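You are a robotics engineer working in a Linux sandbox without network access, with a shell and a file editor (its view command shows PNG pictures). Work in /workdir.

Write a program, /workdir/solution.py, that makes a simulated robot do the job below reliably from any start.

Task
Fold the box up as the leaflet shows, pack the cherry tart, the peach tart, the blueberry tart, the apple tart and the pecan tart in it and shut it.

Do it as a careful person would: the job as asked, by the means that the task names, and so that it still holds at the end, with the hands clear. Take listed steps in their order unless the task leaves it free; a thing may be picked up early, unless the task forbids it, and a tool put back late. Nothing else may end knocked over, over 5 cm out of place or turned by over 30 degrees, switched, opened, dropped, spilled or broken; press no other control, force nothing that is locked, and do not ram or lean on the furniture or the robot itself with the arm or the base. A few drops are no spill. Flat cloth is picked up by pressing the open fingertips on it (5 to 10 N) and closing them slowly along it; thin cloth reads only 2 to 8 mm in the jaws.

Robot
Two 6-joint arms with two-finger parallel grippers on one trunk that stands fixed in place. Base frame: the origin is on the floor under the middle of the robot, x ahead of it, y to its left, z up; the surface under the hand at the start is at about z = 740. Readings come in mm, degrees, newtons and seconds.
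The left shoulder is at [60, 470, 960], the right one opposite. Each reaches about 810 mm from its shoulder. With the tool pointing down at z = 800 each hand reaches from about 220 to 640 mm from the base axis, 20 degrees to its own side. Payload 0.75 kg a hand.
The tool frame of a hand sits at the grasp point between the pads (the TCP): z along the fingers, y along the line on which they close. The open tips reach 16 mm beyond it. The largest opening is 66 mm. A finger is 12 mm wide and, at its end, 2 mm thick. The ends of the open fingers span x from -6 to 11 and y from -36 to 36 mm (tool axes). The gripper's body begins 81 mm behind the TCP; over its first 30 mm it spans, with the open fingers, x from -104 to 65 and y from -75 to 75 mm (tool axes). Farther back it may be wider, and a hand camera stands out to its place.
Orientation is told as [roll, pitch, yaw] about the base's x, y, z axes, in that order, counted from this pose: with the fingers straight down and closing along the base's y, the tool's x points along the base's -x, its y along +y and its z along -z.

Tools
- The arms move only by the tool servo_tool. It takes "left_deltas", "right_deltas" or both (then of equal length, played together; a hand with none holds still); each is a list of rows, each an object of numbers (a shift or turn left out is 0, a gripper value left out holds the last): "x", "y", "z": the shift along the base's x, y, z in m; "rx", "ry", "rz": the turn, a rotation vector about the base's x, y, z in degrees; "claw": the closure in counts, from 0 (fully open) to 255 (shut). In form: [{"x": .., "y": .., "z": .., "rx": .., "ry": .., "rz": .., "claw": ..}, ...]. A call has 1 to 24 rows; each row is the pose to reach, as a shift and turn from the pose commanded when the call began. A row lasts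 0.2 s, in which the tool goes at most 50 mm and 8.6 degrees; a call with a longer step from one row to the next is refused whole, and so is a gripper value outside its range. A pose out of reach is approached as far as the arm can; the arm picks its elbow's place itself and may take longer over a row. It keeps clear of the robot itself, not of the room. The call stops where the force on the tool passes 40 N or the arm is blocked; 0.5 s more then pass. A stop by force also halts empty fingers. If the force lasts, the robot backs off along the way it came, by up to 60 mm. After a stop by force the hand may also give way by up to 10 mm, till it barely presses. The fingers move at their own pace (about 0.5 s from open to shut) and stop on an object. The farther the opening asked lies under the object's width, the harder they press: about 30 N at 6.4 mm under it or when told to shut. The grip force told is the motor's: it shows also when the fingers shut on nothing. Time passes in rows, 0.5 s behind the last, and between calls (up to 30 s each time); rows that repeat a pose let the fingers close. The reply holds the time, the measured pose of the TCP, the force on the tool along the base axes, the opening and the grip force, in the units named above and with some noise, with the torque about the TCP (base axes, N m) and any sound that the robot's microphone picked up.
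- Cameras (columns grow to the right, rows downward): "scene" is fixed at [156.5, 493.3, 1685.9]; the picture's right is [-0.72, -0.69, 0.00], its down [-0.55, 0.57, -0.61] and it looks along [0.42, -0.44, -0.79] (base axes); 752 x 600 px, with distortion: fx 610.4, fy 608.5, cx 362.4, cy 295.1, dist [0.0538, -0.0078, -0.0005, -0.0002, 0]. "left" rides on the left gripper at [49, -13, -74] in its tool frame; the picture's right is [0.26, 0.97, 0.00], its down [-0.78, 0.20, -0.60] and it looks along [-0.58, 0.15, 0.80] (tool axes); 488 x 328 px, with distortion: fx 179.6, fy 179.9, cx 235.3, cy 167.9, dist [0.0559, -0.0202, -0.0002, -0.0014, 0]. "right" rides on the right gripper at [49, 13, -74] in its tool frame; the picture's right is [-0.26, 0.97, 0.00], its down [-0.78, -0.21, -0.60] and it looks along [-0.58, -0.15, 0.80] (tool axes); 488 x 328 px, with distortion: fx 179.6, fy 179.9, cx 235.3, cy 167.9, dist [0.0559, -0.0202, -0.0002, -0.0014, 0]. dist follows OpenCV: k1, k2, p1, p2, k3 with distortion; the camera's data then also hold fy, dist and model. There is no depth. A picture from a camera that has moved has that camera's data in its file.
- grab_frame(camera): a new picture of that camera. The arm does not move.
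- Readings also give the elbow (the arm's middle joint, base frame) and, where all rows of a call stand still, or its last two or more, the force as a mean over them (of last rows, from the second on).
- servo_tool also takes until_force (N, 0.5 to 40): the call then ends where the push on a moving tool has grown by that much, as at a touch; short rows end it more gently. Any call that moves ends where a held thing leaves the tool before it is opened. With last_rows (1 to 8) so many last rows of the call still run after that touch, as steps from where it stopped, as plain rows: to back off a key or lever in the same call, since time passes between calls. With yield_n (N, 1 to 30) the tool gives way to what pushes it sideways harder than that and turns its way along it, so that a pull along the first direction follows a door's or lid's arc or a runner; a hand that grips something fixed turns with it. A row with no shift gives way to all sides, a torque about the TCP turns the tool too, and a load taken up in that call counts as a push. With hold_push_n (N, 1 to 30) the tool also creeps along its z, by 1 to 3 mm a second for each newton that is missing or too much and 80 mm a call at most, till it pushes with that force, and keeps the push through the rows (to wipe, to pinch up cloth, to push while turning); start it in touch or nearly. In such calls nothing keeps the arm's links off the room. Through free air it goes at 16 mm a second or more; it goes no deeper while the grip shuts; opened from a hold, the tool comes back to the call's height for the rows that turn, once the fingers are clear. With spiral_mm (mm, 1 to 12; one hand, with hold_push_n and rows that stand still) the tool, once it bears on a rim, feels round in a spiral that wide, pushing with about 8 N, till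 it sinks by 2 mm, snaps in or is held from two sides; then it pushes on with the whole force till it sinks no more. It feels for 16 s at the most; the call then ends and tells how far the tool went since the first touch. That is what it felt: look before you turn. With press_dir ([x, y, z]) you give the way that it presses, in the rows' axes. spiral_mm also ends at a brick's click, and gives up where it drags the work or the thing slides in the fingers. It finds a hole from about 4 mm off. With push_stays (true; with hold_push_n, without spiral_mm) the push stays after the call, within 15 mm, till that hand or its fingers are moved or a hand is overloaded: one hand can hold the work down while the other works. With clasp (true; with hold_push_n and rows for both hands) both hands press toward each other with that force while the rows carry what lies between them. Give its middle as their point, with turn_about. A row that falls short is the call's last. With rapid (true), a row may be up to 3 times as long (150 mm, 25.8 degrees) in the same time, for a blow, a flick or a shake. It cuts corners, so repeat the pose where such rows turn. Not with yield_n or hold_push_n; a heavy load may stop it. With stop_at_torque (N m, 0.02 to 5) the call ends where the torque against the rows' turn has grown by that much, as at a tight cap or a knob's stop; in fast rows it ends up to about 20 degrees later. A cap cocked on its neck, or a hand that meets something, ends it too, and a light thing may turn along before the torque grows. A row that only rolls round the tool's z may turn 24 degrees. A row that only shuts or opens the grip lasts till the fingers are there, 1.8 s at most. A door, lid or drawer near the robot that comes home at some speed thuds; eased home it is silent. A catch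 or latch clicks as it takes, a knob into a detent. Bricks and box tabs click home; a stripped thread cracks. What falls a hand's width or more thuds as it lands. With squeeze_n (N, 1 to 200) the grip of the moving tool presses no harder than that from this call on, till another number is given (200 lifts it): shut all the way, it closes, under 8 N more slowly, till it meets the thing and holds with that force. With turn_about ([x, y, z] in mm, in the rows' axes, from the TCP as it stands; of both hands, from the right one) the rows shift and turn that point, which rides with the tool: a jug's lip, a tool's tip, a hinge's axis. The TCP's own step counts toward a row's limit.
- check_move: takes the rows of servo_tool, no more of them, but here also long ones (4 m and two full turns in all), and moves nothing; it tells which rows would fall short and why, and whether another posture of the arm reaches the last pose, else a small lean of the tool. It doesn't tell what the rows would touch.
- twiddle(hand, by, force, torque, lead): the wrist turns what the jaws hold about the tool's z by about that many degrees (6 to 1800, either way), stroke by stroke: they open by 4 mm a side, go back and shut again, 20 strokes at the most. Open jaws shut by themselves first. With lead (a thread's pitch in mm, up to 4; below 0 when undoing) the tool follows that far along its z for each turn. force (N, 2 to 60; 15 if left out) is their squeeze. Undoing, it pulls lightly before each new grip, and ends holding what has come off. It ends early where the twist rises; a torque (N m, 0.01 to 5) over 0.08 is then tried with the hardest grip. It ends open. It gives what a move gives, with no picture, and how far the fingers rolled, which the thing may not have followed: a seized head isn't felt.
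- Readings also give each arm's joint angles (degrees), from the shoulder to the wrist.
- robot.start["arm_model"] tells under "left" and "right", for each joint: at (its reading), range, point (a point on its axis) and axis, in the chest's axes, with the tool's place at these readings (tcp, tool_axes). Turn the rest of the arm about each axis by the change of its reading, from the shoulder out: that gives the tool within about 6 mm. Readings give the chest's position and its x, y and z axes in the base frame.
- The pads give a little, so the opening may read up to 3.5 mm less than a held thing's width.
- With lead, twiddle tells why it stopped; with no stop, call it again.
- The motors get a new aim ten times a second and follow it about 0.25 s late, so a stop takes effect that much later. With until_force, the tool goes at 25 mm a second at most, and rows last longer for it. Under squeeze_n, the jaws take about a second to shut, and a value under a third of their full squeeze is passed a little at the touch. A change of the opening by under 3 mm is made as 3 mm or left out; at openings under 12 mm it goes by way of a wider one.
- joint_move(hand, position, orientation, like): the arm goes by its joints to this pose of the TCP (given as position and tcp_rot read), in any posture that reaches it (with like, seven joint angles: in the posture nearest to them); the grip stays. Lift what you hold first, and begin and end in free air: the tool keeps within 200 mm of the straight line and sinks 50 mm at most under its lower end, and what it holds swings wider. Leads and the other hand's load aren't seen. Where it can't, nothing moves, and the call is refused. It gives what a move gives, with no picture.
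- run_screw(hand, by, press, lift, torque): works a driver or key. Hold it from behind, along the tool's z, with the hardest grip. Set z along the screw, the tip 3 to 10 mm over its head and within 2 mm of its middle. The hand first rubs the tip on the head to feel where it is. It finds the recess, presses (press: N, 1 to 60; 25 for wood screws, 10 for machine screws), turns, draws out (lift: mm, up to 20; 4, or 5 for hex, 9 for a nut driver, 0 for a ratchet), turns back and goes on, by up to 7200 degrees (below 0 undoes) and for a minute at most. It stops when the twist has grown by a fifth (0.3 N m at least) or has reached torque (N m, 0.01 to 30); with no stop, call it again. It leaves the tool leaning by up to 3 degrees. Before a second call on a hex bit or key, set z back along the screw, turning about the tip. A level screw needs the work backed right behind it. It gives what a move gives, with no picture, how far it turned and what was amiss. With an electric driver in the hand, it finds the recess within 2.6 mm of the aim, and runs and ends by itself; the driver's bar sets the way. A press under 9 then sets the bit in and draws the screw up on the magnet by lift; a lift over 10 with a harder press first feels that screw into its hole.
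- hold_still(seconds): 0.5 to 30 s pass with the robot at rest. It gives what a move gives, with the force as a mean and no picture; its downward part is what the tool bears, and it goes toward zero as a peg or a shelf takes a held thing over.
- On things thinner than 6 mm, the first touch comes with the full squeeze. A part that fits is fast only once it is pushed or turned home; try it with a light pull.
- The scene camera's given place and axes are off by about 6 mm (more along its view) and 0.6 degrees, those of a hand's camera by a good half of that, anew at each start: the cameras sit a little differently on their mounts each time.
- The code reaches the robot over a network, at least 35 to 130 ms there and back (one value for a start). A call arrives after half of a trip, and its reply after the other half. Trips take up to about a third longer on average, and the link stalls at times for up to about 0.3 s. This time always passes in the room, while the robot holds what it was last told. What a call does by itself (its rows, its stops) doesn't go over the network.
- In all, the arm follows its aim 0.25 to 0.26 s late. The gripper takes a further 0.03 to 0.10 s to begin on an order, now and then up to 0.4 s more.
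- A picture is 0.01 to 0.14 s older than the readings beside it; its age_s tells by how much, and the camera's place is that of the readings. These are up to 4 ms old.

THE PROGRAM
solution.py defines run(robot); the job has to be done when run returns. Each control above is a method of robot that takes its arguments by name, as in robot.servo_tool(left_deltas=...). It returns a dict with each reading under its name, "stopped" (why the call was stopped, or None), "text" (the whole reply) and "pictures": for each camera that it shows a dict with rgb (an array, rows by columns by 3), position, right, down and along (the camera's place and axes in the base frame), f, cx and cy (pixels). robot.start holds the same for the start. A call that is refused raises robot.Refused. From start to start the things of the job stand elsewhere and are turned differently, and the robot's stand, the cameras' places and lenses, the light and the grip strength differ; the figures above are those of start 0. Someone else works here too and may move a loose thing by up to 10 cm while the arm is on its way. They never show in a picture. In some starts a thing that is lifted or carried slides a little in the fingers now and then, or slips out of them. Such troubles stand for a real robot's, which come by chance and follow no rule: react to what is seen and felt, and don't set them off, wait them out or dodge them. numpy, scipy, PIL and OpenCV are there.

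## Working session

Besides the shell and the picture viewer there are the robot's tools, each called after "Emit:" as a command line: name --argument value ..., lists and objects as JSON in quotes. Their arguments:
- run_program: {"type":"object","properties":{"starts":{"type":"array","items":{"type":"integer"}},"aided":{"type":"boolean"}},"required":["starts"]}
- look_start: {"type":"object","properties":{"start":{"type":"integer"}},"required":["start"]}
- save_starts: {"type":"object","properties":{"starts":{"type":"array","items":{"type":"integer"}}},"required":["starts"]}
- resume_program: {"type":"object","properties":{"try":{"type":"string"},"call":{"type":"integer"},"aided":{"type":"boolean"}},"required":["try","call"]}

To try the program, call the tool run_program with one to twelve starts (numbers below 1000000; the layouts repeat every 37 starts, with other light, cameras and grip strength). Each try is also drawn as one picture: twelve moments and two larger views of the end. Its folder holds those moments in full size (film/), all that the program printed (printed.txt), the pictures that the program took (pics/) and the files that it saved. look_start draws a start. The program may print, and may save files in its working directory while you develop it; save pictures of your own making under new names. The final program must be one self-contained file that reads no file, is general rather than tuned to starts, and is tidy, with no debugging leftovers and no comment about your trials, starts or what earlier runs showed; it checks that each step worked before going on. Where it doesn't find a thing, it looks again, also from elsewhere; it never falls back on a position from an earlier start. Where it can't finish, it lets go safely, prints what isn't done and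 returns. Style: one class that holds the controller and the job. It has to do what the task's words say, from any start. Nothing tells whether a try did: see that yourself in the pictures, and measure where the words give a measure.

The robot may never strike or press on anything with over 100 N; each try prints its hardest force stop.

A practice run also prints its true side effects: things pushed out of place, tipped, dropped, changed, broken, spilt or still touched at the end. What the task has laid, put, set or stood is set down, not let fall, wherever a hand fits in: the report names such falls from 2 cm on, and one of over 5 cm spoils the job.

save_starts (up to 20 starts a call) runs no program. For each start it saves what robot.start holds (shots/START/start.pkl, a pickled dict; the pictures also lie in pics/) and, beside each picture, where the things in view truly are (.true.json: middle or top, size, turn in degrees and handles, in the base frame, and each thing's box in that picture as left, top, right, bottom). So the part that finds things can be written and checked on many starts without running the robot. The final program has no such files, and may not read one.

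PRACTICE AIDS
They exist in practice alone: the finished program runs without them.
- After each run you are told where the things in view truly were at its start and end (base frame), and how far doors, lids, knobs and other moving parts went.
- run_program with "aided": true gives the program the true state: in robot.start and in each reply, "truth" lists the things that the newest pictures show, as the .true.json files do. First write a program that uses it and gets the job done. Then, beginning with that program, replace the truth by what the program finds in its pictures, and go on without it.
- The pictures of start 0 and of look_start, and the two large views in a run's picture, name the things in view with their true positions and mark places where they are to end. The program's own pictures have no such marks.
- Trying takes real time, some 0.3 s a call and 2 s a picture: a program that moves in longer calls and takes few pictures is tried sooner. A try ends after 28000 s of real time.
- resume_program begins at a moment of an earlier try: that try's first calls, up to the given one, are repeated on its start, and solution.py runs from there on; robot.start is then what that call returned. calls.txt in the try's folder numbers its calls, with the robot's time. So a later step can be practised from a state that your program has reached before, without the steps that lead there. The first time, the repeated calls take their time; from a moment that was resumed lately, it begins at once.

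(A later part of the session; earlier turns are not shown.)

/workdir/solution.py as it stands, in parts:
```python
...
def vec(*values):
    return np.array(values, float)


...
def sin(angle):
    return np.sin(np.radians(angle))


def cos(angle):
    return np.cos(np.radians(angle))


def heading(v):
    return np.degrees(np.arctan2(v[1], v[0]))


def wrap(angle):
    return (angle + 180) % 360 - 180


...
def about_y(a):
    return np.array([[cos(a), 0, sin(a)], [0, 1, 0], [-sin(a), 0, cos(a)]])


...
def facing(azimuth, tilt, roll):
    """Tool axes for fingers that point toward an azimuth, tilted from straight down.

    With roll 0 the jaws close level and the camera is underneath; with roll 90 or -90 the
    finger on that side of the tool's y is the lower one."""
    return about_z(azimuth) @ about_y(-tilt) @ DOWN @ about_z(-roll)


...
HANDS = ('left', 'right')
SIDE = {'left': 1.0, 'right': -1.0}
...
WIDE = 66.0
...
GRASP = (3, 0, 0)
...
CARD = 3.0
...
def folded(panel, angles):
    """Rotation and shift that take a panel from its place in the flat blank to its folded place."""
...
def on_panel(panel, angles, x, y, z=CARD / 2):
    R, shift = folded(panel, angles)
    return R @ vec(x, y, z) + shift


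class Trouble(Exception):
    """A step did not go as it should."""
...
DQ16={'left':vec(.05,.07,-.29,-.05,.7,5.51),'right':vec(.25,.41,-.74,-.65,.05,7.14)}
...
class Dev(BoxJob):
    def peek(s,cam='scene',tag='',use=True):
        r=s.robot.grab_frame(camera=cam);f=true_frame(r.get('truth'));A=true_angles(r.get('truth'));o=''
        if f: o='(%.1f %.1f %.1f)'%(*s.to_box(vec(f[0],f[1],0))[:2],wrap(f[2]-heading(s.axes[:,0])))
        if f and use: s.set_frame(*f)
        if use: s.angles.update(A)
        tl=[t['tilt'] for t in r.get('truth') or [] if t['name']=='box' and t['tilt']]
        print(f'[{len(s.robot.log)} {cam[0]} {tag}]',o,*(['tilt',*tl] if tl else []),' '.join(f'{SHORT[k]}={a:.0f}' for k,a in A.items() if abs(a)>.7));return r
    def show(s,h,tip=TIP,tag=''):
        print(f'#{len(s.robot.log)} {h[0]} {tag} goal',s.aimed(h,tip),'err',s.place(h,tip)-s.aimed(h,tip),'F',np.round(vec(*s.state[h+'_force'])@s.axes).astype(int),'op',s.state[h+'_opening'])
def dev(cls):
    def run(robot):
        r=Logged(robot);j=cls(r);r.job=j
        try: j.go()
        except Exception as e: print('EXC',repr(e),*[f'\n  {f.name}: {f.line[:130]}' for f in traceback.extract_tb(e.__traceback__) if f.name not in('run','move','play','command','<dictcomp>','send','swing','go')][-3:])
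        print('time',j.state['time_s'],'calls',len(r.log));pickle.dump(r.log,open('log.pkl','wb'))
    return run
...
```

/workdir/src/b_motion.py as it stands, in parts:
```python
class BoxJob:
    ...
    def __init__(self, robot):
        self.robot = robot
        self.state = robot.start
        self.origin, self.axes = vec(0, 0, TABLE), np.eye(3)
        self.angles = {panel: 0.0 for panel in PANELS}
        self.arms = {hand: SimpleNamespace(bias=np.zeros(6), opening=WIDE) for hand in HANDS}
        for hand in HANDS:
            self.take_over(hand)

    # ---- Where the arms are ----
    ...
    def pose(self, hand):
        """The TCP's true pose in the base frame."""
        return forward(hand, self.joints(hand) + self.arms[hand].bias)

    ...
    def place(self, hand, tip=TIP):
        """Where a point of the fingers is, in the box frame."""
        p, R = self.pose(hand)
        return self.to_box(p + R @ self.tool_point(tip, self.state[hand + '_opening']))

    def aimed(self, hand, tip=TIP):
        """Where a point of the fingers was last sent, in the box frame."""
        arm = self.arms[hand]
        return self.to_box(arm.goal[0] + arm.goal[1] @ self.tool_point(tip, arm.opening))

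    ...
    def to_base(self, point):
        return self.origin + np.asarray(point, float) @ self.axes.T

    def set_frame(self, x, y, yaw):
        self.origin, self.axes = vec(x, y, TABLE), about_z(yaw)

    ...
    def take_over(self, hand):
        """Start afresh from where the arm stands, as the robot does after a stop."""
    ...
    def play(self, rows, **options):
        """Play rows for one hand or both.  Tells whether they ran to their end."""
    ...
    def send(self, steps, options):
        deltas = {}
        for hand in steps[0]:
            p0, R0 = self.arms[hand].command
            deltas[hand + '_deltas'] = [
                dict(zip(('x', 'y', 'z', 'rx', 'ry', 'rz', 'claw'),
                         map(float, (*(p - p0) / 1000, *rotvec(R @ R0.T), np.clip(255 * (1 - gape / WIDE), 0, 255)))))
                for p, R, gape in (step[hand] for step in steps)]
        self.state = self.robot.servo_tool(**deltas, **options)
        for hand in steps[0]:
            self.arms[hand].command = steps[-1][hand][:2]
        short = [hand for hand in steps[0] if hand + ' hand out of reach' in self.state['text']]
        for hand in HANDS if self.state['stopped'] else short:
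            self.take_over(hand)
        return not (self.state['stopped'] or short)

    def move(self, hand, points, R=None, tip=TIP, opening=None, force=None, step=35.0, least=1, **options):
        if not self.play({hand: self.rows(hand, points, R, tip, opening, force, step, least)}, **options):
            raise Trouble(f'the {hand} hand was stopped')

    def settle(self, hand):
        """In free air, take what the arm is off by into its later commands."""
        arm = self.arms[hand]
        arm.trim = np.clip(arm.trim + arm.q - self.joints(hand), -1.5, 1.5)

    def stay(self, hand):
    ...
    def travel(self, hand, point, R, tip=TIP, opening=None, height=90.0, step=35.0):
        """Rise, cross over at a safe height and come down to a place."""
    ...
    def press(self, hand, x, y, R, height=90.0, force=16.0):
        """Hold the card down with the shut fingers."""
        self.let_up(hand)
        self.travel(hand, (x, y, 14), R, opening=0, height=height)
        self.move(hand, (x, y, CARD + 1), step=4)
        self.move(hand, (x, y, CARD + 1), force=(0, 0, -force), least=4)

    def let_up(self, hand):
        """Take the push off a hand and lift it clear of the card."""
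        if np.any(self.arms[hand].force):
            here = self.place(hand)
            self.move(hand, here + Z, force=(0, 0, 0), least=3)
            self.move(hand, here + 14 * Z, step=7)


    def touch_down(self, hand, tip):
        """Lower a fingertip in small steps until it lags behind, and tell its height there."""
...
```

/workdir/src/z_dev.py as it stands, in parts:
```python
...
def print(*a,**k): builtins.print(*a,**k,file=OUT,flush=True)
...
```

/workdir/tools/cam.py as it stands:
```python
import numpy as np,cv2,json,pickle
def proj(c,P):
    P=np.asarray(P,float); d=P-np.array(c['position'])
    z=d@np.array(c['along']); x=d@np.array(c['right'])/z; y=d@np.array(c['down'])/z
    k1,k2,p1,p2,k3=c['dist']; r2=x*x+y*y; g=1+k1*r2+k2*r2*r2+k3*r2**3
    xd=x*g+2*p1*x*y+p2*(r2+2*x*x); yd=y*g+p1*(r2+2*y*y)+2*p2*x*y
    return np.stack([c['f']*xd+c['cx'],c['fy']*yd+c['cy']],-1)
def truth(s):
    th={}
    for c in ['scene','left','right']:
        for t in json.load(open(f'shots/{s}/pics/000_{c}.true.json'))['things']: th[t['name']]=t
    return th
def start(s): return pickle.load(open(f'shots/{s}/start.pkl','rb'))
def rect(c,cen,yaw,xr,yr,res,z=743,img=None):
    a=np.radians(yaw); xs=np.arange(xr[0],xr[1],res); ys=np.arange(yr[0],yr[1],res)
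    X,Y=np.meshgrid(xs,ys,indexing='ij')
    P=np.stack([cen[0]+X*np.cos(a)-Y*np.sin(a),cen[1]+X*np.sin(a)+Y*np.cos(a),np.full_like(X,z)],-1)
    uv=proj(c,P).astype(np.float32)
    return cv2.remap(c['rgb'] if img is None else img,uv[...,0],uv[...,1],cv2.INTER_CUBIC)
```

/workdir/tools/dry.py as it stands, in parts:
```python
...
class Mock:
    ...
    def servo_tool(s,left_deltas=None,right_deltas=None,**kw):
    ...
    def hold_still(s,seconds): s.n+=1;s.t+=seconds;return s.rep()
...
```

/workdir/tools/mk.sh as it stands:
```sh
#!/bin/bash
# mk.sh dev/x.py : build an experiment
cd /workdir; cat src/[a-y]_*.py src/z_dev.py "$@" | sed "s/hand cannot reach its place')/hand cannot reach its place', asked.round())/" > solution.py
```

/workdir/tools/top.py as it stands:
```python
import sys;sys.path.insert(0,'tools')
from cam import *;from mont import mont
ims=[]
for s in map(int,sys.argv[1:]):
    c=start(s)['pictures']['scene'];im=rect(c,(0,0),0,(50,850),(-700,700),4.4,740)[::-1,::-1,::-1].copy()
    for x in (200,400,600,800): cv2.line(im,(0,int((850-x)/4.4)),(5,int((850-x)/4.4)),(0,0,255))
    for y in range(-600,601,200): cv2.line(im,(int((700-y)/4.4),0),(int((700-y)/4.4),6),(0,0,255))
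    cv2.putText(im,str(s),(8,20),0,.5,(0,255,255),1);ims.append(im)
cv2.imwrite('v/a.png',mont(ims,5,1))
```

```bash
cd /workdir && cat dev/vis.py; cat tools/dry.py
```

```text
def mirror(p): return [(-x,y) for x,y in p[::-1]]
HALF=[(0,-196.8),(33.7,-196.8),(34.5,-199.8),(67,-199.8),(67.8,-196.8),(86,-196.8),(89.2,-151.5),(89.2,-145.5),(92.9,-145.5),(92.9,-96),(95.3,-94.2),(95.3,-152.2),(128.4,-152.2),(138,-133.2),(138,-94.2),(139.8,-94.2),(139.8,94.2),(138,94.2),(138,129.9),(128.2,149.6),(95,149.6),(95,94.2),(92,96),(92,146),(88,146),(88,152),(99,157.5),(110,168),(120,181),(127.5,196),(127.5,306.5),(88,320.7),(88,327.7),(82.6,327.7),(70.8,368.5),(0,368.5)]
OUTLINE=np.array(HALF[1:-1]+mirror(HALF[1:-1]))
SLOT=[(32,-91.2),(32,-86.9),(68.8,-86.9),(68.8,-91.2)]
def project(c,P,pose=None):
    pos,M=pose if pose is not None else campose(c)
    d=(P-pos)@M;z=np.maximum(d[...,2],1e-3);x=d[...,0]/z;y=d[...,1]/z
    k1,k2,p1,p2,k3=c['dist'];r2=np.minimum(x*x+y*y,3.2);g=1+k1*r2+k2*r2*r2+k3*r2**3
    return np.stack([c['f']*(x*g+2*p1*x*y+p2*(r2+2*x*x))+c['cx'],c['fy']*(y*g+p1*(r2+2*y*y)+2*p2*x*y)+c['cy']],-1)
def campose(c):
    M=np.array([c['right'],c['down'],c['along']],float).T;u,_,vt=np.linalg.svd(M)
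    return np.array(c['position'],float),u@vt
def samples(polys,step,trim=1.0):
    P=[];N=[]
    for poly in polys:
        poly=np.array(poly,float)
        for a,b in zip(poly,np.roll(poly,-1,0)):
            L=np.linalg.norm(b-a)
            if L<4: continue
            t=(b-a)/L;n=max(1,int((L-2*trim)/step))
            for s in trim+(np.arange(n)+.5)*(L-2*trim)/n: P.append(a+t*s);N.append((t[1],-t[0]))
    return np.array(P),np.array(N)
FP,FN=samples([OUTLINE,SLOT,mirror(SLOT)],4)
def bil(img,uv): 
    sh=uv.shape[:-1];uv=uv.reshape(sh[0],-1,2).astype(np.float32)
    return cv2.remap(img,uv[...,0],uv[...,1],cv2.INTER_LINEAR,borderMode=cv2.BORDER_REPLICATE).reshape(sh+img.shape[2:])
def fit_flat(c,cen,yaw,pose=None,ranges=(30,20,12,8,5,3,2,2),prior=(15,5)):
    "camera pose from the flat blank"
    rgb=c['rgb'].astype(np.float32);H,W=rgb.shape[:2]
    g=cv2.GaussianBlur(rgb[...,2],(0,0),0.7);hi=np.percentile(g,92)
    dark=cv2.morphologyEx((rgb.max(2)<hi*.33).astype(np.uint8),cv2.MORPH_OPEN,np.ones((7,7)));dark=cv2.dilate(dark,np.ones((5,5))).astype(np.float32)
    Rb=rz(yaw);P=np.c_[FP,np.zeros(len(FP))]@Rb.T+V(cen[0],cen[1],742.8);N=np.c_[FN,np.zeros(len(FP))]@Rb.T;T=np.cross([0,0,1],N)
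    p0,M0=pose if pose is not None else campose(c);x=np.zeros(6);piv=p0+M0[:,2]*100
    def mk(x): R=rv(x[3:]);return piv+R@(p0-piv)+x[:3],R@M0
    for rg in ranges:
        ps=mk(x);uv=project(c,P,ps);t=project(c,P+T,ps)-uv;t/=np.linalg.norm(t,axis=1)[:,None]+1e-9
        n=np.c_[t[:,1],-t[:,0]];n*=np.sign(np.sum(n*(project(c,P+N,ps)-uv),1))[:,None]
        ok=((P-ps[0])@ps[1][:,2]>20)&(uv[:,0]>3)&(uv[:,0]<W-4)&(uv[:,1]>3)&(uv[:,1]<H-4)
        s=np.arange(-rg-1,rg+1.01,.5);Q=uv[:,None]+n[:,None]*s[None,:,None];pr=bil(g,Q);dk=bil(dark,Q)
        d=(pr[:,:-4]-pr[:,4:])*(dk[:,2:-2]<.01)*(pr[:,:-4]>hi*.6);sc=d*np.exp(-.5*(s[2:-2]/(rg*1.2))**2)
        k=np.clip(sc.argmax(1),1,d.shape[1]-2);i=np.arange(len(k));a,b,e=d[i,k-1],d[i,k],d[i,k+1]
        off=s[2:-2][k]+.5*np.clip(.5*(a-e)/np.minimum(a-2*b+e,-1e-3),-1,1);ok&=b>hi*.13
        tg=uv+n*off[:,None];w0=ok*1.0
        for it in range(3):
            f=lambda x:np.sum((project(c,P,mk(x))-tg)*n,1)
            r=f(x);J=np.array([(f(x+np.eye(6)[j]*.01)-r)/.01 for j in range(6)]).T
            sg=max(.5,rg/4);w=w0/(1+(r/sg)**2)/sg**2/4;Pr=np.diag([1/prior[0]**2]*3+[1/prior[1]**2]*3)
            A=J.T@(J*w[:,None])+Pr;x=x-np.linalg.solve(A,J.T@(w*r)+Pr@x)
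    r=f(x);return mk(x),dict(n=int((ok&(abs(r)<1)).sum()),rms=float(np.sqrt(np.mean(r[ok]**2))) if ok.any() else 9,sd=np.sqrt(np.diag(np.linalg.inv(A))),r=r,ok=ok,uv=project(c,P,mk(x)))
MOUNT={'left':(V(48.7,-12.8,-74),rv([-31.17,-23.97,72.47])),'right':(V(48.7,12.8,-74),rv([-25.70,-33.37,100.81]))}
def rays(c,uv,pose=None):
    pos,M=pose if pose is not None else campose(c)
    K=np.array([[c['f'],0,c['cx']],[0,c['fy'],c['cy']],[0,0,1.]])
    xy=cv2.undistortPointsIter(np.asarray(uv,float).reshape(-1,1,2),K,np.array(c['dist'],float),None,None,(3,30,1e-9)).reshape(-1,2)
    return pos,np.c_[xy,np.ones(len(xy))]@M.T
"dry run of solution.py on an ideal robot: reach, row limits, clearances"
import sys,pickle,os,numpy as np
src=open('/workdir/solution.py').read();st=int(sys.argv[1]) if len(sys.argv)>1 else 16
start=pickle.load(open(f'/workdir/shots/{st}/start.pkl','rb'))
os.makedirs('/tmp/dry',exist_ok=True);os.chdir('/tmp/dry');G={};exec(compile(src,'solution.py','exec'),G);globals().update({k:v for k,v in G.items() if k not in('print','run')})
from scipy.spatial import cKDTree
def boxpts(lo,hi,d=12):
    ax=[np.linspace(a,b,max(2,int((b-a)/d)+2)) for a,b in zip(lo,hi)];P=np.stack(np.meshgrid(*ax),-1).reshape(-1,3)
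    return P[((P==lo)|(P==hi)).any(1)]
def handpts(h,op):
    P=[boxpts((-32,-75,-115),(32,75,-78)),boxpts((-25,-25,-200),(25,25,-115)),boxpts((-112,-25,-125),(-60,25,-80)),boxpts((-60,-15,-140),(-25,15,-110)),boxpts((38,-12-13*SIDE[h],-95),(65,12-13*SIDE[h],-72))]
    for s in (-1,1):
        for t in np.linspace(0,1,14):
            for x in (-2-16*t,3,8+20*t):
                for y in (0,2+26*t): P.append([[x,s*(op/2+y),16-75*t]])
    return np.vstack(P)
class Mock:
    Refused=RuntimeError
    def __init__(s):
        s.start=start;s.q={h:np.delete(vec(*start[h+'_joint angles']),2) for h in HANDS};s.c={h:forward(h,s.q[h]-slack(h,s.q[h])[0]) for h in HANDS};s.op={h:66 for h in HANDS};s.t=0;s.n=0
    def rep(s):
        r=dict(stopped=None,text='',time_s=round(s.t,1),pictures={},truth=[])
        for h in HANDS:
            q=s.q[h];p,R=forward(h,q)
            r.update({h+'_joint angles':list(np.insert(q,2,0)),h+'_position':list(p),h+'_tcp_rot':list(Rotation.from_matrix(R@DOWN).as_euler('xyz',degrees=True)),h+'_force':[0,0,0],h+'_opening':s.op[h],h+'_grasp_force':0})
        return r
    def chk(s):
        W={};m=lambda k,v:s.worst.__setitem__(k,min(s.worst.get(k,999),round(v)))
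        for h in HANDS:
            qa=inverse(h,*s.c[h],s.q[h]);sag,f=slack(h,qa);q=np.clip(s.q[h],qa+sag-f,qa+sag+f);s.q[h]=q
            p,R,P,_=chain(h,q);R=R@about_z(-SIDE[h]*6);loc=handpts(h,s.op[h]);w=loc@R.T+p;W[h]=np.vstack([w,np.linspace(P[2],P[3],20)])
            m('z'+h[0],w[loc[:,2]<-50,2].min()-740);m('m'+h[0],min((qa-JOINT_MIN).min(),(JOINT_MAX-qa).min()));m('w'+h[0],abs(qa[4]));m('beam'+h[0],np.maximum(w[:,0]-165,w[:,2]-875).min())
        m('gap',cKDTree(W['left']).query(W['right'])[0].min())
    def done(s):
        lim=dict(z=5,m=2,w=6,b=5,g=25);w={k:v for k,v in s.worst.items() if v<lim[k[0]]}
        if w and w!=getattr(s,'pw',0):
            import traceback;fr=[f for f in traceback.extract_stack() if f.filename=='solution.py' and f.name not in('call','send','play','move','swing','travel','<genexpr>','anchor','run')]
            print(s.n,w,fr[-1].name,':',src.split('\n')[fr[-1].lineno-1].strip()[:90])
        s.pw=w;return s.rep()
    def joint_move(s,hand,position,orientation,like=None):
        s.n+=1;s.worst={};s.c[hand]=(vec(*position),Rotation.from_euler('xyz',orientation,degrees=True).as_matrix()@DOWN);s.q[hand]=np.delete(vec(*like),2);s.chk();s.t+=1;return s.done()
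    def servo_tool(s,left_deltas=None,right_deltas=None,**kw):
        s.n+=1;s.worst={};c0=dict(s.c);D={h:d for h,d in (('left',left_deltas),('right',right_deltas)) if d}
        for i in range(len(list(D.values())[0])):
            for h,d in D.items():
                g=lambda *k:vec(*[d[i].get(x,0) for x in k]);new=(c0[h][0]+1000*g('x','y','z'),turn(g('rx','ry','rz'))@c0[h][1])
                if np.linalg.norm(new[0]-s.c[h][0])>50 or np.linalg.norm(rotvec(new[1]@s.c[h][1].T))>8.6: print(s.n,'ROW TOO LONG',h,i)
                s.c[h]=new
                if 'claw' in d[i]: s.op[h]=66*(1-d[i]['claw']/255)
            s.chk();s.t+=.2
        s.t+=.6;return s.done()
    def hold_still(s,seconds): s.n+=1;s.t+=seconds;return s.rep()
    def grab_frame(s,camera): s.n+=1;return dict(pictures={},truth=[],text='')
m=Mock();G['run'](m);print('calls',m.n,'time',round(m.t))
if os.path.exists('out.txt'):
    t=open('out.txt').read()
    if 'EXC' in t: print(t[t.index('EXC'):])
```

```bash
cd /workdir && cat > tools/lay.py <<'E'
import json,glob,numpy as np
def layouts():
    out={}
    for n in range(37):
        T={}
        for f in glob.glob(f'/workdir/shots/{n}/pics/*.true.json'):
            for t in json.load(open(f))['things']: T[t['name']]=t
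        out[n]=T
    return out
if __name__=='__main__':
    for n,T in layouts().items():
        b=T.get('box');f=lambda k:'%4d,%4d'%tuple(T[k+' tart']['centre'][:2]) if k+' tart' in T else '    ?    '
        print(n,'box %d %d %d'%(*b['centre'][:2],b['yaw']%360),'|',*[f(k) for k in('cherry','peach','blueberry')],'|',f('apple'),f('pecan'))
E
python3 tools/lay.py; python3 tools/top.py 0 1 2 3 4 5 6 7 8 9 10 11 12 13 14 15 16 17 18 19
```

```text
0 box 431 75 180 |  523,-367  610,-392  698,-408 |  523, 419  617, 415
1 box 390 73 147 |  405,-430  465,-362  518,-289 |  466, 507  553, 473
2 box 409 4 151 |  425,-386  514,-371  601,-348 |  510, 373  604, 370
3 box 401 148 143 |  445,-520  447,-430  440,-340 |  683, 447  598, 407
4 box 361 -12 350 |  308,-324  397,-311  484,-289 |  308, 472  359, 551
5 box 420 98 184 |  381,-425  460,-383  535,-332 |  389, 559  295, 564
6 box 375 143 205 |  623,-452  547,-403  468,-361 |  392, 498  485, 513
7 box 464 -21 185 |  274,-467  350,-516  430,-558 |  498, 374  471, 284
8 box 432 175 172 |  541,-274  451,-287  364,-308 |  578, 480  487, 459
9 box 414 -105 15 |  547,-506  614,-445  674,-378 |  378, 399  471, 414
10 box 392 -23 148 |  326,-444  326,-534  336,-624 |  399, 405  350, 324
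11 box 415 126 176 |  499,-315  447,-388  403,-467 |  424, 452  503, 504
12 box 364 -73 170 |  444,-499  533,-487  621,-467 |  441, 477  371, 414
13 box 397 -151 148 |  539,-484  477,-551  423,-622 |  453, 340  364, 309
14 box 428 88 176 |  621,-509  621,-419  612,-329 |  390, 517  347, 434
15 box 430 179 178 |  499,-377  418,-337  333,-306 |  433, 583  393, 498
16 box 349 18 176 |  596,-591  568,-506  531,-424 |  508, 412  471, 499
17 box 464 57 188 |  587,-413  506,-453  430,-501 |  487, 356  467, 448
18 box 474 28 159 |  329,-426  416,-401  500,-369 |  546, 442  627, 491
19 box 454 65 182 |  517,-561  480,-479  434,-401 |  501, 457  495, 551
20 box 437 105 150 |  517,-355  529,-444  549,-532 |  552, 497  483, 434
21 box 476 32 183 |  409,-465  361,-541  321,-622 |  395, 391  328, 324
22 box 361 40 198 |  360,-645  334,-558  300,-475 |  409, 318  315, 320
23 box 323 91 199 |  565,-297  524,-378  492,-462 |  572, 489  479, 501
24 box 405 46 185 |  446,-450  516,-506  592,-556 |  485, 422  534, 502
25 box 412 113 144 |  633,-362  562,-417  496,-479 |  451, 450  527, 505
26 box 389 61 186 |  336,-574  417,-535  494,-488 |  534, 333  626, 350
27 box 376 97 153 |  307,-379  395,-399  484,-410 |  439, 479  355, 436
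28 box 450 56 178 |  619,-432  529,-426  439,-429 |  552, 434  468, 476
29 box 393 125 176 |  396,-375  425,-460  462,-542 |  537, 389  619, 342
30 box 389 -100 0 |  343,-477  432,-493  522,-500 |  404, 372  314, 345
31 box 408 91 152 |  437,-537  474,-454  503,-369 |  486, 376  541, 453
32 box 330 70 159 |  516,-312  605,-298  692,-275 |  424, 415  335, 444
33 box 365 39 203 |  373,-398  461,-420  550,-434 |  439, 451  516, 505
34 box 474 -2 163 |  321,-443  410,-462  499,-472 |  501, 378  540, 292
35 box 478 -16 171 |  398,-526  488,-536  578,-536 |  331, 299  418, 336
36 box 450 120 171 |     ?         ?      407,-398 |  503, 494  488, 401
```

View /workdir/v/a.png

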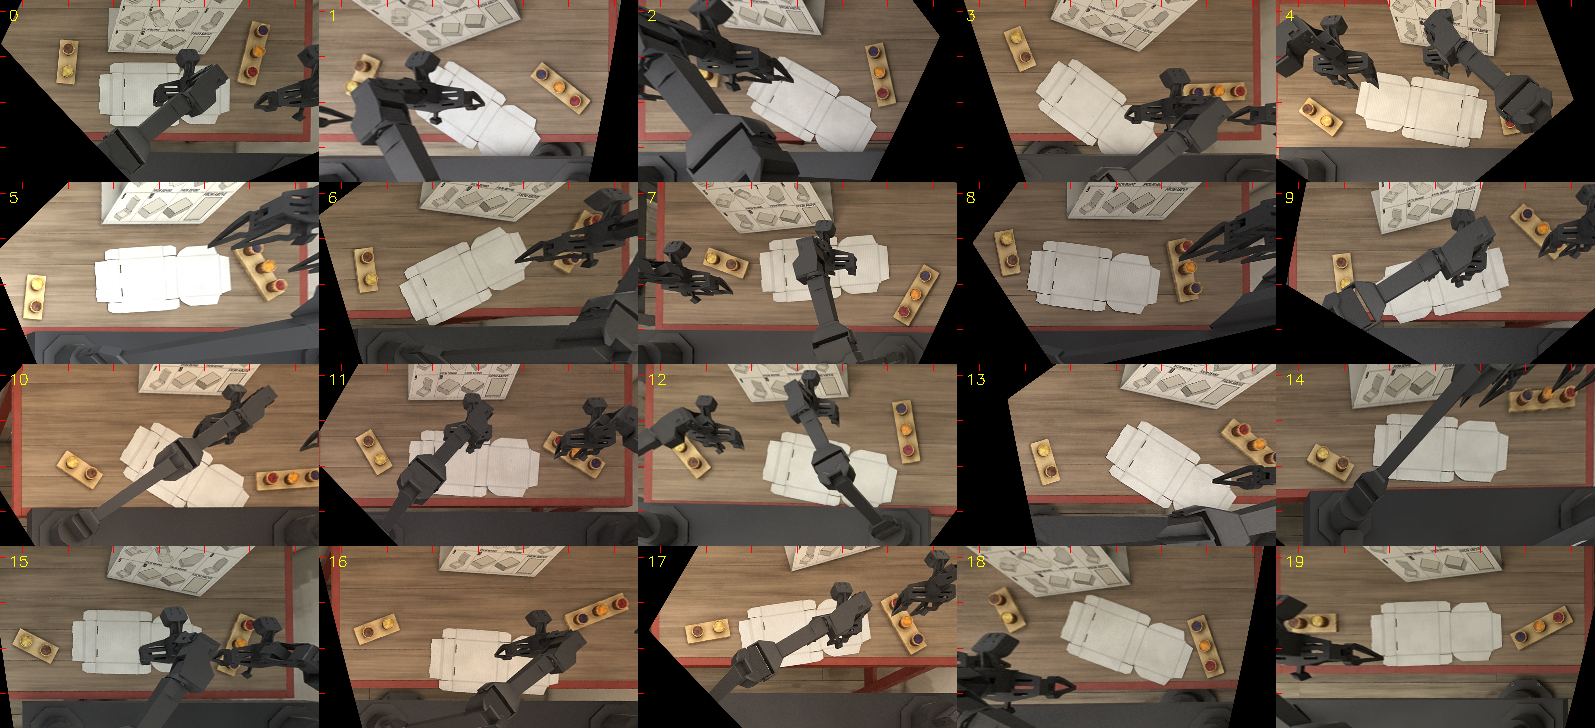

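```bash
cd /workdir && cp dev/steps.py dev/steps_old.py && cp src/f_steps.py dev/f_steps_old.py && python3 - <<'E'
s=open('src/b_motion.py').read()
s=s.replace("""        self.arms = {hand: SimpleNamespace(bias=np.zeros(6), opening=WIDE) for hand in HANDS}
""","""        self.arms = {hand: SimpleNamespace(bias=np.zeros(6), opening=WIDE) for hand in HANDS}
        self.front, self.back, self.near = 'left', 'right', 1
        self.clicked = False
""")
s=s.replace("""        self.state = self.robot.servo_tool(**deltas, **options)
""","""        self.note(self.robot.servo_tool(**deltas, **options))
""")
s=s.replace("""    def move(self, hand,""","""    def note(self, reply):
        self.state = reply
        self.clicked |= 'click' in reply['text']

    def wait(self, seconds):
        self.note(self.robot.hold_still(seconds=seconds))

    def move(self, hand,""")
s=s.replace("""            raise Trouble(f'the {hand} hand was stopped')

    def settle""","""            raise Trouble(f'the {hand} hand was stopped')

    def attempt(self, hand, *way, **how):
        \"\"\"Move where a stop does no harm.\"\"\"
        return self.play({hand: self.rows(hand, *way, **how)})

    def settle""")
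s=s.replace("step=7)\n\n\n","step=7)\n\n")
open('src/b_motion.py','w').write(s)
E
cat > src/f_steps.py <<'E'

    # ---- Holding and shifting the box ----

    def end_of(self, hand):
        """The sign of the box's y at the end where a hand works."""
        return -1 if hand == self.front else 1

    def lengthwise(self, hand, tilt, upright=True, skew=0.0):
        """Tool axes for fingers that point along the box from the hand's own end.

        Upright jaws have one finger above the other; skew turns the fingers away from the robot."""
        azimuth = -self.end_of(hand) * (90 + skew * self.near)
        return facing(azimuth, tilt, 90 * SIDE[hand] * upright)

    def reaching(self, hand, point, roll=0.0):
        """Tool axes, in the box frame, with which a hand gets to a place at ease."""
        out = self.to_base(point) - vec(60, 470 * SIDE[hand], 0)
        tilt = np.degrees(np.arcsin(np.clip((np.hypot(*out[:2]) - 440) / 216, 0.1, 0.62)))
        return self.axes.T @ facing(heading(out), tilt, roll)

    def hold(self, hand, force=16.0):
        """Press the box's floor on the table."""
        self.press(hand, 0, 45 * self.end_of(hand), self.lengthwise(hand, 35, skew=15), force=force)

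    def stand_back(self, hand, distance=190.0, height=130.0):
        self.let_up(hand)
        self.travel(hand, (0, distance * self.end_of(hand), height), self.lengthwise(hand, 30), height=height)

    def slide_to(self, x, y, yaw, holds):
        """Slide the box over the table under one or both hands."""
        for hand, spot in holds.items():
            self.press(hand, *spot, self.reaching(hand, vec(*spot, 0)), force=7.0)
        start = vec(*self.origin[:2], heading(self.axes[:, 0]))
        change = vec(x - start[0], y - start[1], wrap(yaw - start[2]))
        count = int(max(np.hypot(*change[:2]) / 6, abs(change[2]) / 2, 4))
        turns = {hand: self.arms[hand].goal[1] for hand in holds}
        rows = {hand: [] for hand in holds}
        for t in np.arange(1, count + 3) / count:
            before = {hand: self.to_base((*spot, 0)) for hand, spot in holds.items()}
            self.set_frame(*(start + change * min(t, 1)))
            for hand, spot in holds.items():
                row = self.rows(hand, (*spot, CARD + 1), self.axes.T @ turns[hand])[-1]
                shift = self.to_base((*spot, 0)) - before[hand]
                row.force = 2.8 * shift / (np.linalg.norm(shift) + 0.5) - 7 * Z
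                rows[hand].append(row)
        self.play(rows)
        for hand in holds:
            self.let_up(hand)

    def slip_beneath(self, hand, x, y):
        """Get a lower finger under a flat panel's edge while the other hand tips the box up by a side."""
        other, k, end = HANDS[hand == 'left'], self.near, self.end_of(hand)
        low, R = (3, SIDE[hand], 16), self.lengthwise(other, 32, upright=False)
        self.stand_back(hand, abs(y) + 20, 80)
        self.let_up(other)
        grip, pivot, tipped = vec(91.5 * k, -30 * end, 34), vec(-91.5 * k, 0, 0), about_y(-7 * k)
        self.travel(other, grip + 45 * Z, R, GRASP, 56, height=85)
        self.look(other)
        self.travel(hand, (x, y + 12 * end, 14), self.lengthwise(hand, 42), low, WIDE, height=60)
        self.move(other, grip, tip=GRASP, step=15)
        self.move(other, grip, tip=GRASP, opening=0, least=4)
        self.move(other, pivot + tipped @ (grip - pivot), tipped @ R, GRASP, step=5)
        self.move(hand, [(x, y + 10 * end, 5), (x, y - 8 * end, 5), (x, y - 15 * end, 11)], tip=low, step=5)
        self.attempt(other, grip, R, GRASP, step=5)
        self.move(other, grip, tip=GRASP, opening=50, least=2)
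        self.hold(other)
        self.look(other)
        return low

    # ---- Folding ----

    def lift_ear(self, k):
        """Pick a flat front ear up by friction on its edge and get the lower finger under it."""
        hand, ear, edge = self.front, ('front ear', k), (113 * k, -152.2)
        R, low = self.lengthwise(hand, 28), (3, SIDE[hand], 16)
        for attempt in range(7):
            spot = vec(edge[0], edge[1] - 1, 0)
            self.travel(hand, spot - 4 * Y + 11 * Z, R, low, WIDE, height=9 if attempt else 80)
            self.move(hand, spot - 4 * Y + 3.5 * Z, tip=low, step=3)
            spot[2] = self.touch_down(hand, low)
            self.move(hand, spot, tip=low, step=1)
            self.move(hand, spot, tip=low, force=3 * Y, least=4)
            self.move(hand, spot + 2 * Z, tip=low, step=0.3)
            arc = [spot + 58.7 * vec(0, 1 - cos(a), sin(a)) for a in np.linspace(5, 30, 6)]
            self.move(hand, arc, tip=low, force=vec(0, 2.6, -1.5), step=1.1)
            self.move(hand, spot + vec(0, -10, 16), tip=low, force=(0, 0, 0), step=5)
            self.look(hand, ear)
            if self.angles[ear] > 3.3:
                self.move(hand, spot + vec((0, -6, 5), (0, -4, 1), (0, 5, 1), (0, 12, 5)), tip=low, step=3)
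                return low
        raise Trouble('an ear cannot be picked up')

    def start_side(self, k):
        """Raise a side by its front ear until it stays a little up, and flatten the ear again."""
        hand, side, ear = self.front, ('side', k), ('front ear', k)
        low = self.lift_ear(k)
        bend = 56 if k == self.near else 50
        R = self.lengthwise(hand, 90 - bend) @ about_y(-10 * k * self.near)
        turns = np.arange(0, 51, 5)
        grips = [on_panel(ear, {side: a, ear: bend}, 118 * k, -135) for a in turns]
        axes = np.array([folded(side, {side: a})[0] @ R for a in turns])
        self.move(hand, [on_panel(ear, {ear: a}, 118 * k, -130, 0) for a in (15, 30, 40)], tip=low, step=6)
        self.move(hand, grips[0], R, GRASP, opening=0, step=5)
        self.move(hand, grips[1:], axes[1:], GRASP, step=5)
        self.wait(2)
        self.move(hand, grips[-1], tip=GRASP, opening=40, least=3)
        self.move(hand, grips[-1] - 45 * axes[-1][:, 2] + 20 * Z, tip=GRASP, step=12)
        self.angles.update({side: 22, ear: 30})
        spot = on_panel(ear, {side: 19}, 103 * k, -140, CARD)
        self.travel(hand, spot + vec(0, 10, 45), self.lengthwise(hand, 25), opening=0, height=70)
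        self.move(hand, [spot + vec(0, 3, 15), spot], step=5)
        self.move(hand, spot, force=(0, 0, -3), least=3)
        self.let_up(hand)
        self.angles.update({side: 15, ear: 10})
        self.look(hand, side, ear)

    def overfold_side(self, k):
        """Push a side far over and keep it there, so that it springs back to upright."""
        hand, side, inward = self.front, ('side', k), -k * X
        R, outer = about_y(4 * k) @ self.lengthwise(hand, 25, upright=False), (8, -k, 16)

        def rim(a):
            return np.maximum(on_panel(side, {side: a}, 139.8 * k, -65, 0) + vec(-k, 0, -12), (-200, -200, 2))

        def face(a):
            return on_panel(side, {side: a}, 127 * k, -65, 0)

        start = self.angles[side]
        self.travel(hand, rim(start) - 7 * inward, R, outer, WIDE, height=70)
        self.move(hand, rim(start), tip=outer, force=1.5 * inward, step=2)
        self.move(hand, [rim(a) for a in np.linspace(start + 4, 75, 9)], tip=outer, step=2.5)
        self.look(hand)
        self.move(hand, [face(a) for a in np.linspace(90, 156, 7)], tip=outer, step=4,
                  force=9 * (inward * sin(150) + Z * cos(150)))
        self.wait(12)
        self.look(hand)
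        self.move(hand, [face(a) for a in range(140, 89, -10)] + [(106 * k, -65, 42), (108 * k, -65, 80)],
                  tip=outer, force=(0, 0, 0), step=10)
        self.angles.update({side: 90, ('front ear', k): -8, ('back ear', k): -20})
        self.look(hand, side)

    def fold_ear(self, hand, k):
        """Sweep an ear in with one finger and keep it there past the right angle."""
        end = self.end_of(hand)
        ear, far = ('front ear' if end < 0 else 'back ear', k), k != self.near
        R = about_y(-10 * k * far) @ self.lengthwise(hand, 42 if far and end > 0 else 30, upright=False)
        inner = (3, -k * end, 16)

        def spot(a, r=40.0):
            return vec(k * (94 - r * sin(a)), end * (93.5 + r * cos(a)), 25)

        arc = [spot(-58, 46)] + [spot(a) for a in np.linspace(-30, 140, 12)]
        self.travel(hand, arc[0], R, inner, 0, height=75)
        self.move(hand, arc, tip=inner, opening=[np.clip(122 - k * p[0], 0, WIDE) for p in arc], step=8)
        self.wait(5)
        self.look(hand)
        self.move(hand, [spot(120), spot(100), spot(80), spot(72) + 55 * Z], tip=inner, step=15)
        self.angles[ear] = 87
        self.look(hand, ear)

    def raise_front(self):
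        hand = self.front
        low = self.slip_beneath(hand, 20 * self.near, -196.8)
        turns = np.arange(10, 91, 10)
        arc = [on_panel('inner', {'front': a, 'top': a / 12, 'inner': a / 12}, (20 - a / 5) * self.near, -177, 0)
               for a in turns]
        self.move(hand, arc, np.array([self.lengthwise(hand, max(42 - a / 4, 28)) for a in turns]), low, step=8)
        self.wait(3)
        self.look(hand)
        self.move(hand, [(0, -135, 85), (0, -160, 125)], tip=low, step=12)
        self.angles.update(front=50, top=1, inner=1)

    def roll_front(self):
        """Roll the inner wall over the ears with the upper finger, while the lower one backs the front wall."""
        hand = self.front
        high, low = (3, -SIDE[hand], 16), (3, SIDE[hand], 16)
        if self.angles['top'] + self.angles['inner'] < 45:
            turns = np.arange(20, 181, 16)
            self.move(hand, [(0, -190, 125), (0, -185, 65)], self.lengthwise(hand, 28), high, 24, step=20)
            self.move(hand, [(0, -150, 72), (0, -125, 81), (0, -100, 86)], tip=high, step=8)
        else:
            turns = np.arange(100, 181, 16)
            self.travel(hand, (0, -140, 30), self.lengthwise(hand, 40), low, WIDE, height=110)
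            self.move(hand, (0, -99, 30), tip=low, opening=54, step=6)
        tilts = np.minimum(28, (180 - turns) * 0.35)
        arc = [on_panel('inner', {'front': 90 - 4 * (80 < a < 160), 'top': min(0.6 * a, 90),
                                  'inner': a - min(0.6 * a, 90)}, 0, -183, 0) for a in turns]
        gapes = [max((p[1] + 100) / cos(t), 24 * (a < 90)) for p, t, a in zip(arc, tilts, turns)]
        axes = np.array([self.lengthwise(hand, t) for t in tilts])
        for part in (slice(0, -5), slice(-5, -2), slice(-2, None)):
            self.attempt(hand, arc[part], axes[part], high, gapes[part], step=5)
            self.show(hand, high)
            self.look(hand)
        self.attempt(hand, (0, -93, 17), opening=0, least=5)
        self.wait(2)
        self.look(hand)
        if not self.clicked:
            self.attempt(hand, (0, -93, 14), opening=12, least=3)
            self.attempt(hand, (0, -93, 8), step=1.5)
            self.attempt(hand, (0, -93, 8), opening=0, least=5)
            self.look(hand)
        self.attempt(hand, self.place(hand), opening=40, least=3)
        self.move(hand, (0, -97, 90), step=15)
        self.look(hand, 'front', 'top', 'inner')

    def wing_grip(self, k, angles, splay):
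        """Place and axes for a pinch on the front end of a wing."""
        wing = ('wing', k)
        flat = facing(-90 - splay * k, 90, 90 * SIDE[self.back])
        return on_panel(wing, angles, 117 * k, 299), folded(wing, angles)[0] @ flat

    def follow(self, hand, poses, **how):
        self.move(hand, [pose[0] for pose in poses], np.array([pose[1] for pose in poses]), GRASP, **how)

    def raise_back(self):
        """Lift the lid by its near wing and stand the back wall up.  The wing stays in the fingers."""
        hand, k = self.back, self.near
        low = self.slip_beneath(hand, 110 * k, 312.6)
        self.move(hand, [on_panel(('wing', k), {'back': 0.6 * a, 'lid': 0.4 * a}, 112 * k, 290, 0)
                         for a in range(8, 41, 8)], tip=low, step=10)
        self.look(hand)
        self.follow(hand, [self.wing_grip(k, {'back': 32, 'lid': 18}, 25)], opening=0, step=6)
        self.look(hand)
        self.follow(hand, [self.wing_grip(k, {'back': 32 + 58 * t, 'lid': 18 - 15 * t}, 25)
                           for t in np.linspace(0.1, 1, 10)], step=12)
        self.wait(6)
        self.look(hand)
        self.follow(hand, [self.wing_grip(k, {'back': a, 'lid': 0}, 25) for a in (80, 70, 60)], step=15)
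        self.angles.update(back=60, lid=0)

    def fold_wing(self, k, splay):
        """Turn a pinched wing far over, keep it there and let it go."""
        hand, wing = self.back, ('wing', k)
        self.follow(hand, [self.wing_grip(k, {**self.angles, wing: a}, splay) for a in range(10, 151, 10)], step=12)
        self.wait(8)
        self.show(hand, GRASP)
        self.look(hand, use=False)
        back = [self.wing_grip(k, {**self.angles, wing: a}, splay) for a in range(140, 89, -10)]
        self.follow(hand, back, step=12)
        self.move(hand, back[-1][0], tip=GRASP, opening=36, least=3)
        self.move(hand, back[-1][0] - 70 * back[-1][1][:, 2], tip=GRASP, step=15)
        self.angles[wing] = 88

    def take(self, hand, grip):
        """Come along the fingers to a grip on a panel that stands free, and pinch it."""
        point, R = grip()
        self.travel(hand, point - 75 * R[:, 2], R, GRASP, WIDE, height=point[2] + 75)
        self.look(hand, 'back', 'lid')
        point, R = grip()
        self.follow(hand, [(point - 45 * R[:, 2], R), (point, R)], step=15)
        self.move(hand, point, tip=GRASP, opening=0, least=4)

    def fold_flap(self):
        hand = self.back

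        def grip(angles):
            return on_panel('flap', angles, 0, 360), folded('flap', angles)[0] @ self.lengthwise(hand, 90)

        self.take(hand, lambda: grip(self.angles))
        poses = [grip({**self.angles, 'flap': a}) for a in range(10, 101, 10)]
        self.follow(hand, poses, step=12)
        self.wait(3)
        self.show(hand, GRASP)
        self.look(hand, use=False)
        self.follow(hand, poses[-2:4:-1], step=15)
        self.move(hand, poses[5][0], tip=GRASP, opening=40, least=3)
        self.move(hand, poses[5][0] - 60 * poses[5][1][:, 2], tip=GRASP, step=15)
        self.angles['flap'] = 57

    def shut(self):
        """Push the lid over from behind, tuck the flap in from the front and press the lid home."""
        front, back = self.front, self.back
        self.let_up(front)
        self.travel(front, (0, -112, 25), self.lengthwise(front, 50), opening=0, height=110)
        self.move(front, (0, -99.5, 25), step=6)
        R, rest = self.lengthwise(back, 50), dict(self.angles)
        low = {'back': rest['back'] - 12, 'lid': rest['lid']}
        self.travel(back, on_panel('lid', low, 0, 365, 0), R, opening=0, height=250)
        lifted = [{'back': low['back'] + t * (70 - low['back']), 'lid': low['lid'] + t * (22 - low['lid'])}
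                  for t in np.linspace(0, 1, 8)]
        self.move(back, [on_panel('lid', a, 0, 308, 0) for a in lifted], step=15)
        self.look(front, use=False)
        self.move(back, on_panel('lid', {'back': 80, 'lid': 15}, 0, 210, 0), step=12)
        self.look(front, use=False)
        for stage in ((25, 35, 45), (52, 59, 66)):
            self.move(back, [on_panel('lid', {'back': 89, 'lid': a}, 0, 212, 0) for a in stage], step=4)
            self.show(back)
            self.look(front, use=False)
        self.angles.update(back=88, lid=66)

        def on_flap(lid, flap, above=0.0):
            return on_panel('flap', {'back': 88, 'lid': lid, 'flap': flap}, 0, 349, -above)

        self.move(front, [(0, -150, 60), (0, -150, 140), on_flap(66, 57, 20)], step=25)
        self.move(front, on_flap(68, 62), step=4)
        self.look(front, use=False)
        self.move(back, self.aimed(back) + vec(0, 25, 25), step=12)
        self.move(back, [(0, 130, 90), (0, 120, 32)], self.lengthwise(back, 40), step=25)
        self.move(back, (0, 99.5, 32), step=5)
        self.look(back, use=False)
        self.move(front, [on_flap(*a) for a in ((70, 75), (73, 90), (76, 102))], step=4)
        self.show(front)
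        self.look(front, use=False)
        self.move(front, [on_flap(*a) for a in ((80, 101), (83.5, 97))], step=3)
        self.show(front)
        self.look(front, use=False)
        self.move(front, [(0, -112, 62), (0, -112, 95)], step=8)
        self.look(front, use=False)
        self.move(front, [(0, -70, 95), (0, -70, 52)], self.lengthwise(front, 25), step=6)
        self.move(front, (0, -70, 51), force=(0, 0, -4), least=4)
        self.wait(6)
        self.look(front, use=False)
        self.let_up(front)
        self.move(back, (0, 125, 40), step=10)
        self.stand_back(front)
        self.stand_back(back)
        self.look(front, 'back', 'lid')
E
cat > dev/steps.py <<'E'
class S(Dev):
    def boot(s):
        for h in HANDS: s.arms[h].bias=DQ16[h];s.take_over(h)
        s.set_frame(400,15,176);s.peek('scene');s.peek('left');s.peek('right')
    def look(s,hand,*panels,use=True):
        import sys;A=dict(s.angles);s.peek(hand,sys._getframe(1).f_code.co_name)
        s.angles.update({p:a for p,a in A.items() if p not in panels})
    def sides(s):
        F,B=s.front,s.back
        for k in (-s.near,s.near): s.hold(B);s.look(B);s.start_side(k);s.overfold_side(k)
    def ears(s):
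        F,B=s.front,s.back
        for k in (-s.near,s.near): s.fold_ear(F,k)
        s.stand_back(B);s.hold(F,10);s.look(F)
        for k in (-s.near,s.near): s.fold_ear(B,k)
    def wall(s):
        s.raise_front()
        for i in range(2):
            s.roll_front()
            if s.clicked: break
    def lid(s):
        F,B,k=s.front,s.back,s.near
        s.raise_back();s.fold_wing(k,25);s.angles.update(back=42,lid=-6);s.look(B,'back','lid')
        s.slide_to(390,0,heading(s.axes[:,0]),{F:(0,-30)});s.hold(F);s.look(F)
        s.take(B,lambda:s.wing_grip(-k,s.angles,22));s.fold_wing(-k,22);s.fold_flap();s.look(B,'back','lid')
E
cat > dev/f3.py <<'E'
class E(S):
    def go(s):
        s.boot()
        s.slide_to(415,35,187,{'left':(0,-120),'right':(0,150)});s.look('right')
        s.sides();s.ears();s.wall();s.lid();s.shut()
run=dev(E)
E
tools/mk.sh dev/steps.py dev/f3.py; sed -i 's/            if self.angles\[ear\] > 3.3:/            if self.angles[ear] > 3.3 or not self.state.get("pictures",1) and self.state["left_grasp_force"]==0 and self.state["left_force"]==[0,0,0]:/' solution.py; python3 tools/dry.py 16
```

```text
75 {'zr': 3} let_up : self.move(hand, here + Z, force=(0, 0, 0), least=3)
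147 {'zr': 3} let_up : self.move(hand, here + Z, force=(0, 0, 0), least=3)
235 {'zr': 3} let_up : self.move(hand, here + Z, force=(0, 0, 0), least=3)
288 {'mr': 0} take : self.travel(hand, point - 75 * R[:, 2], R, GRASP, WIDE, height=point[2] + 75)
calls 288 time 473
EXC Trouble('the right hand cannot reach its place', array([  3.,  73.,  11.,  56., 117.,  -5.])) 
  lid: s.take(B,lambda:s.wing_grip(-k,s.angles,22));s.fold_wing(-k,22);s.fold_flap();s.look(B,'back','lid') 
  take: self.travel(hand, point - 75 * R[:, 2], R, GRASP, WIDE, height=point[2] + 75) 
  travel: self.move(hand, point, tip=tip, step=step)
time 473.2 calls 288
```

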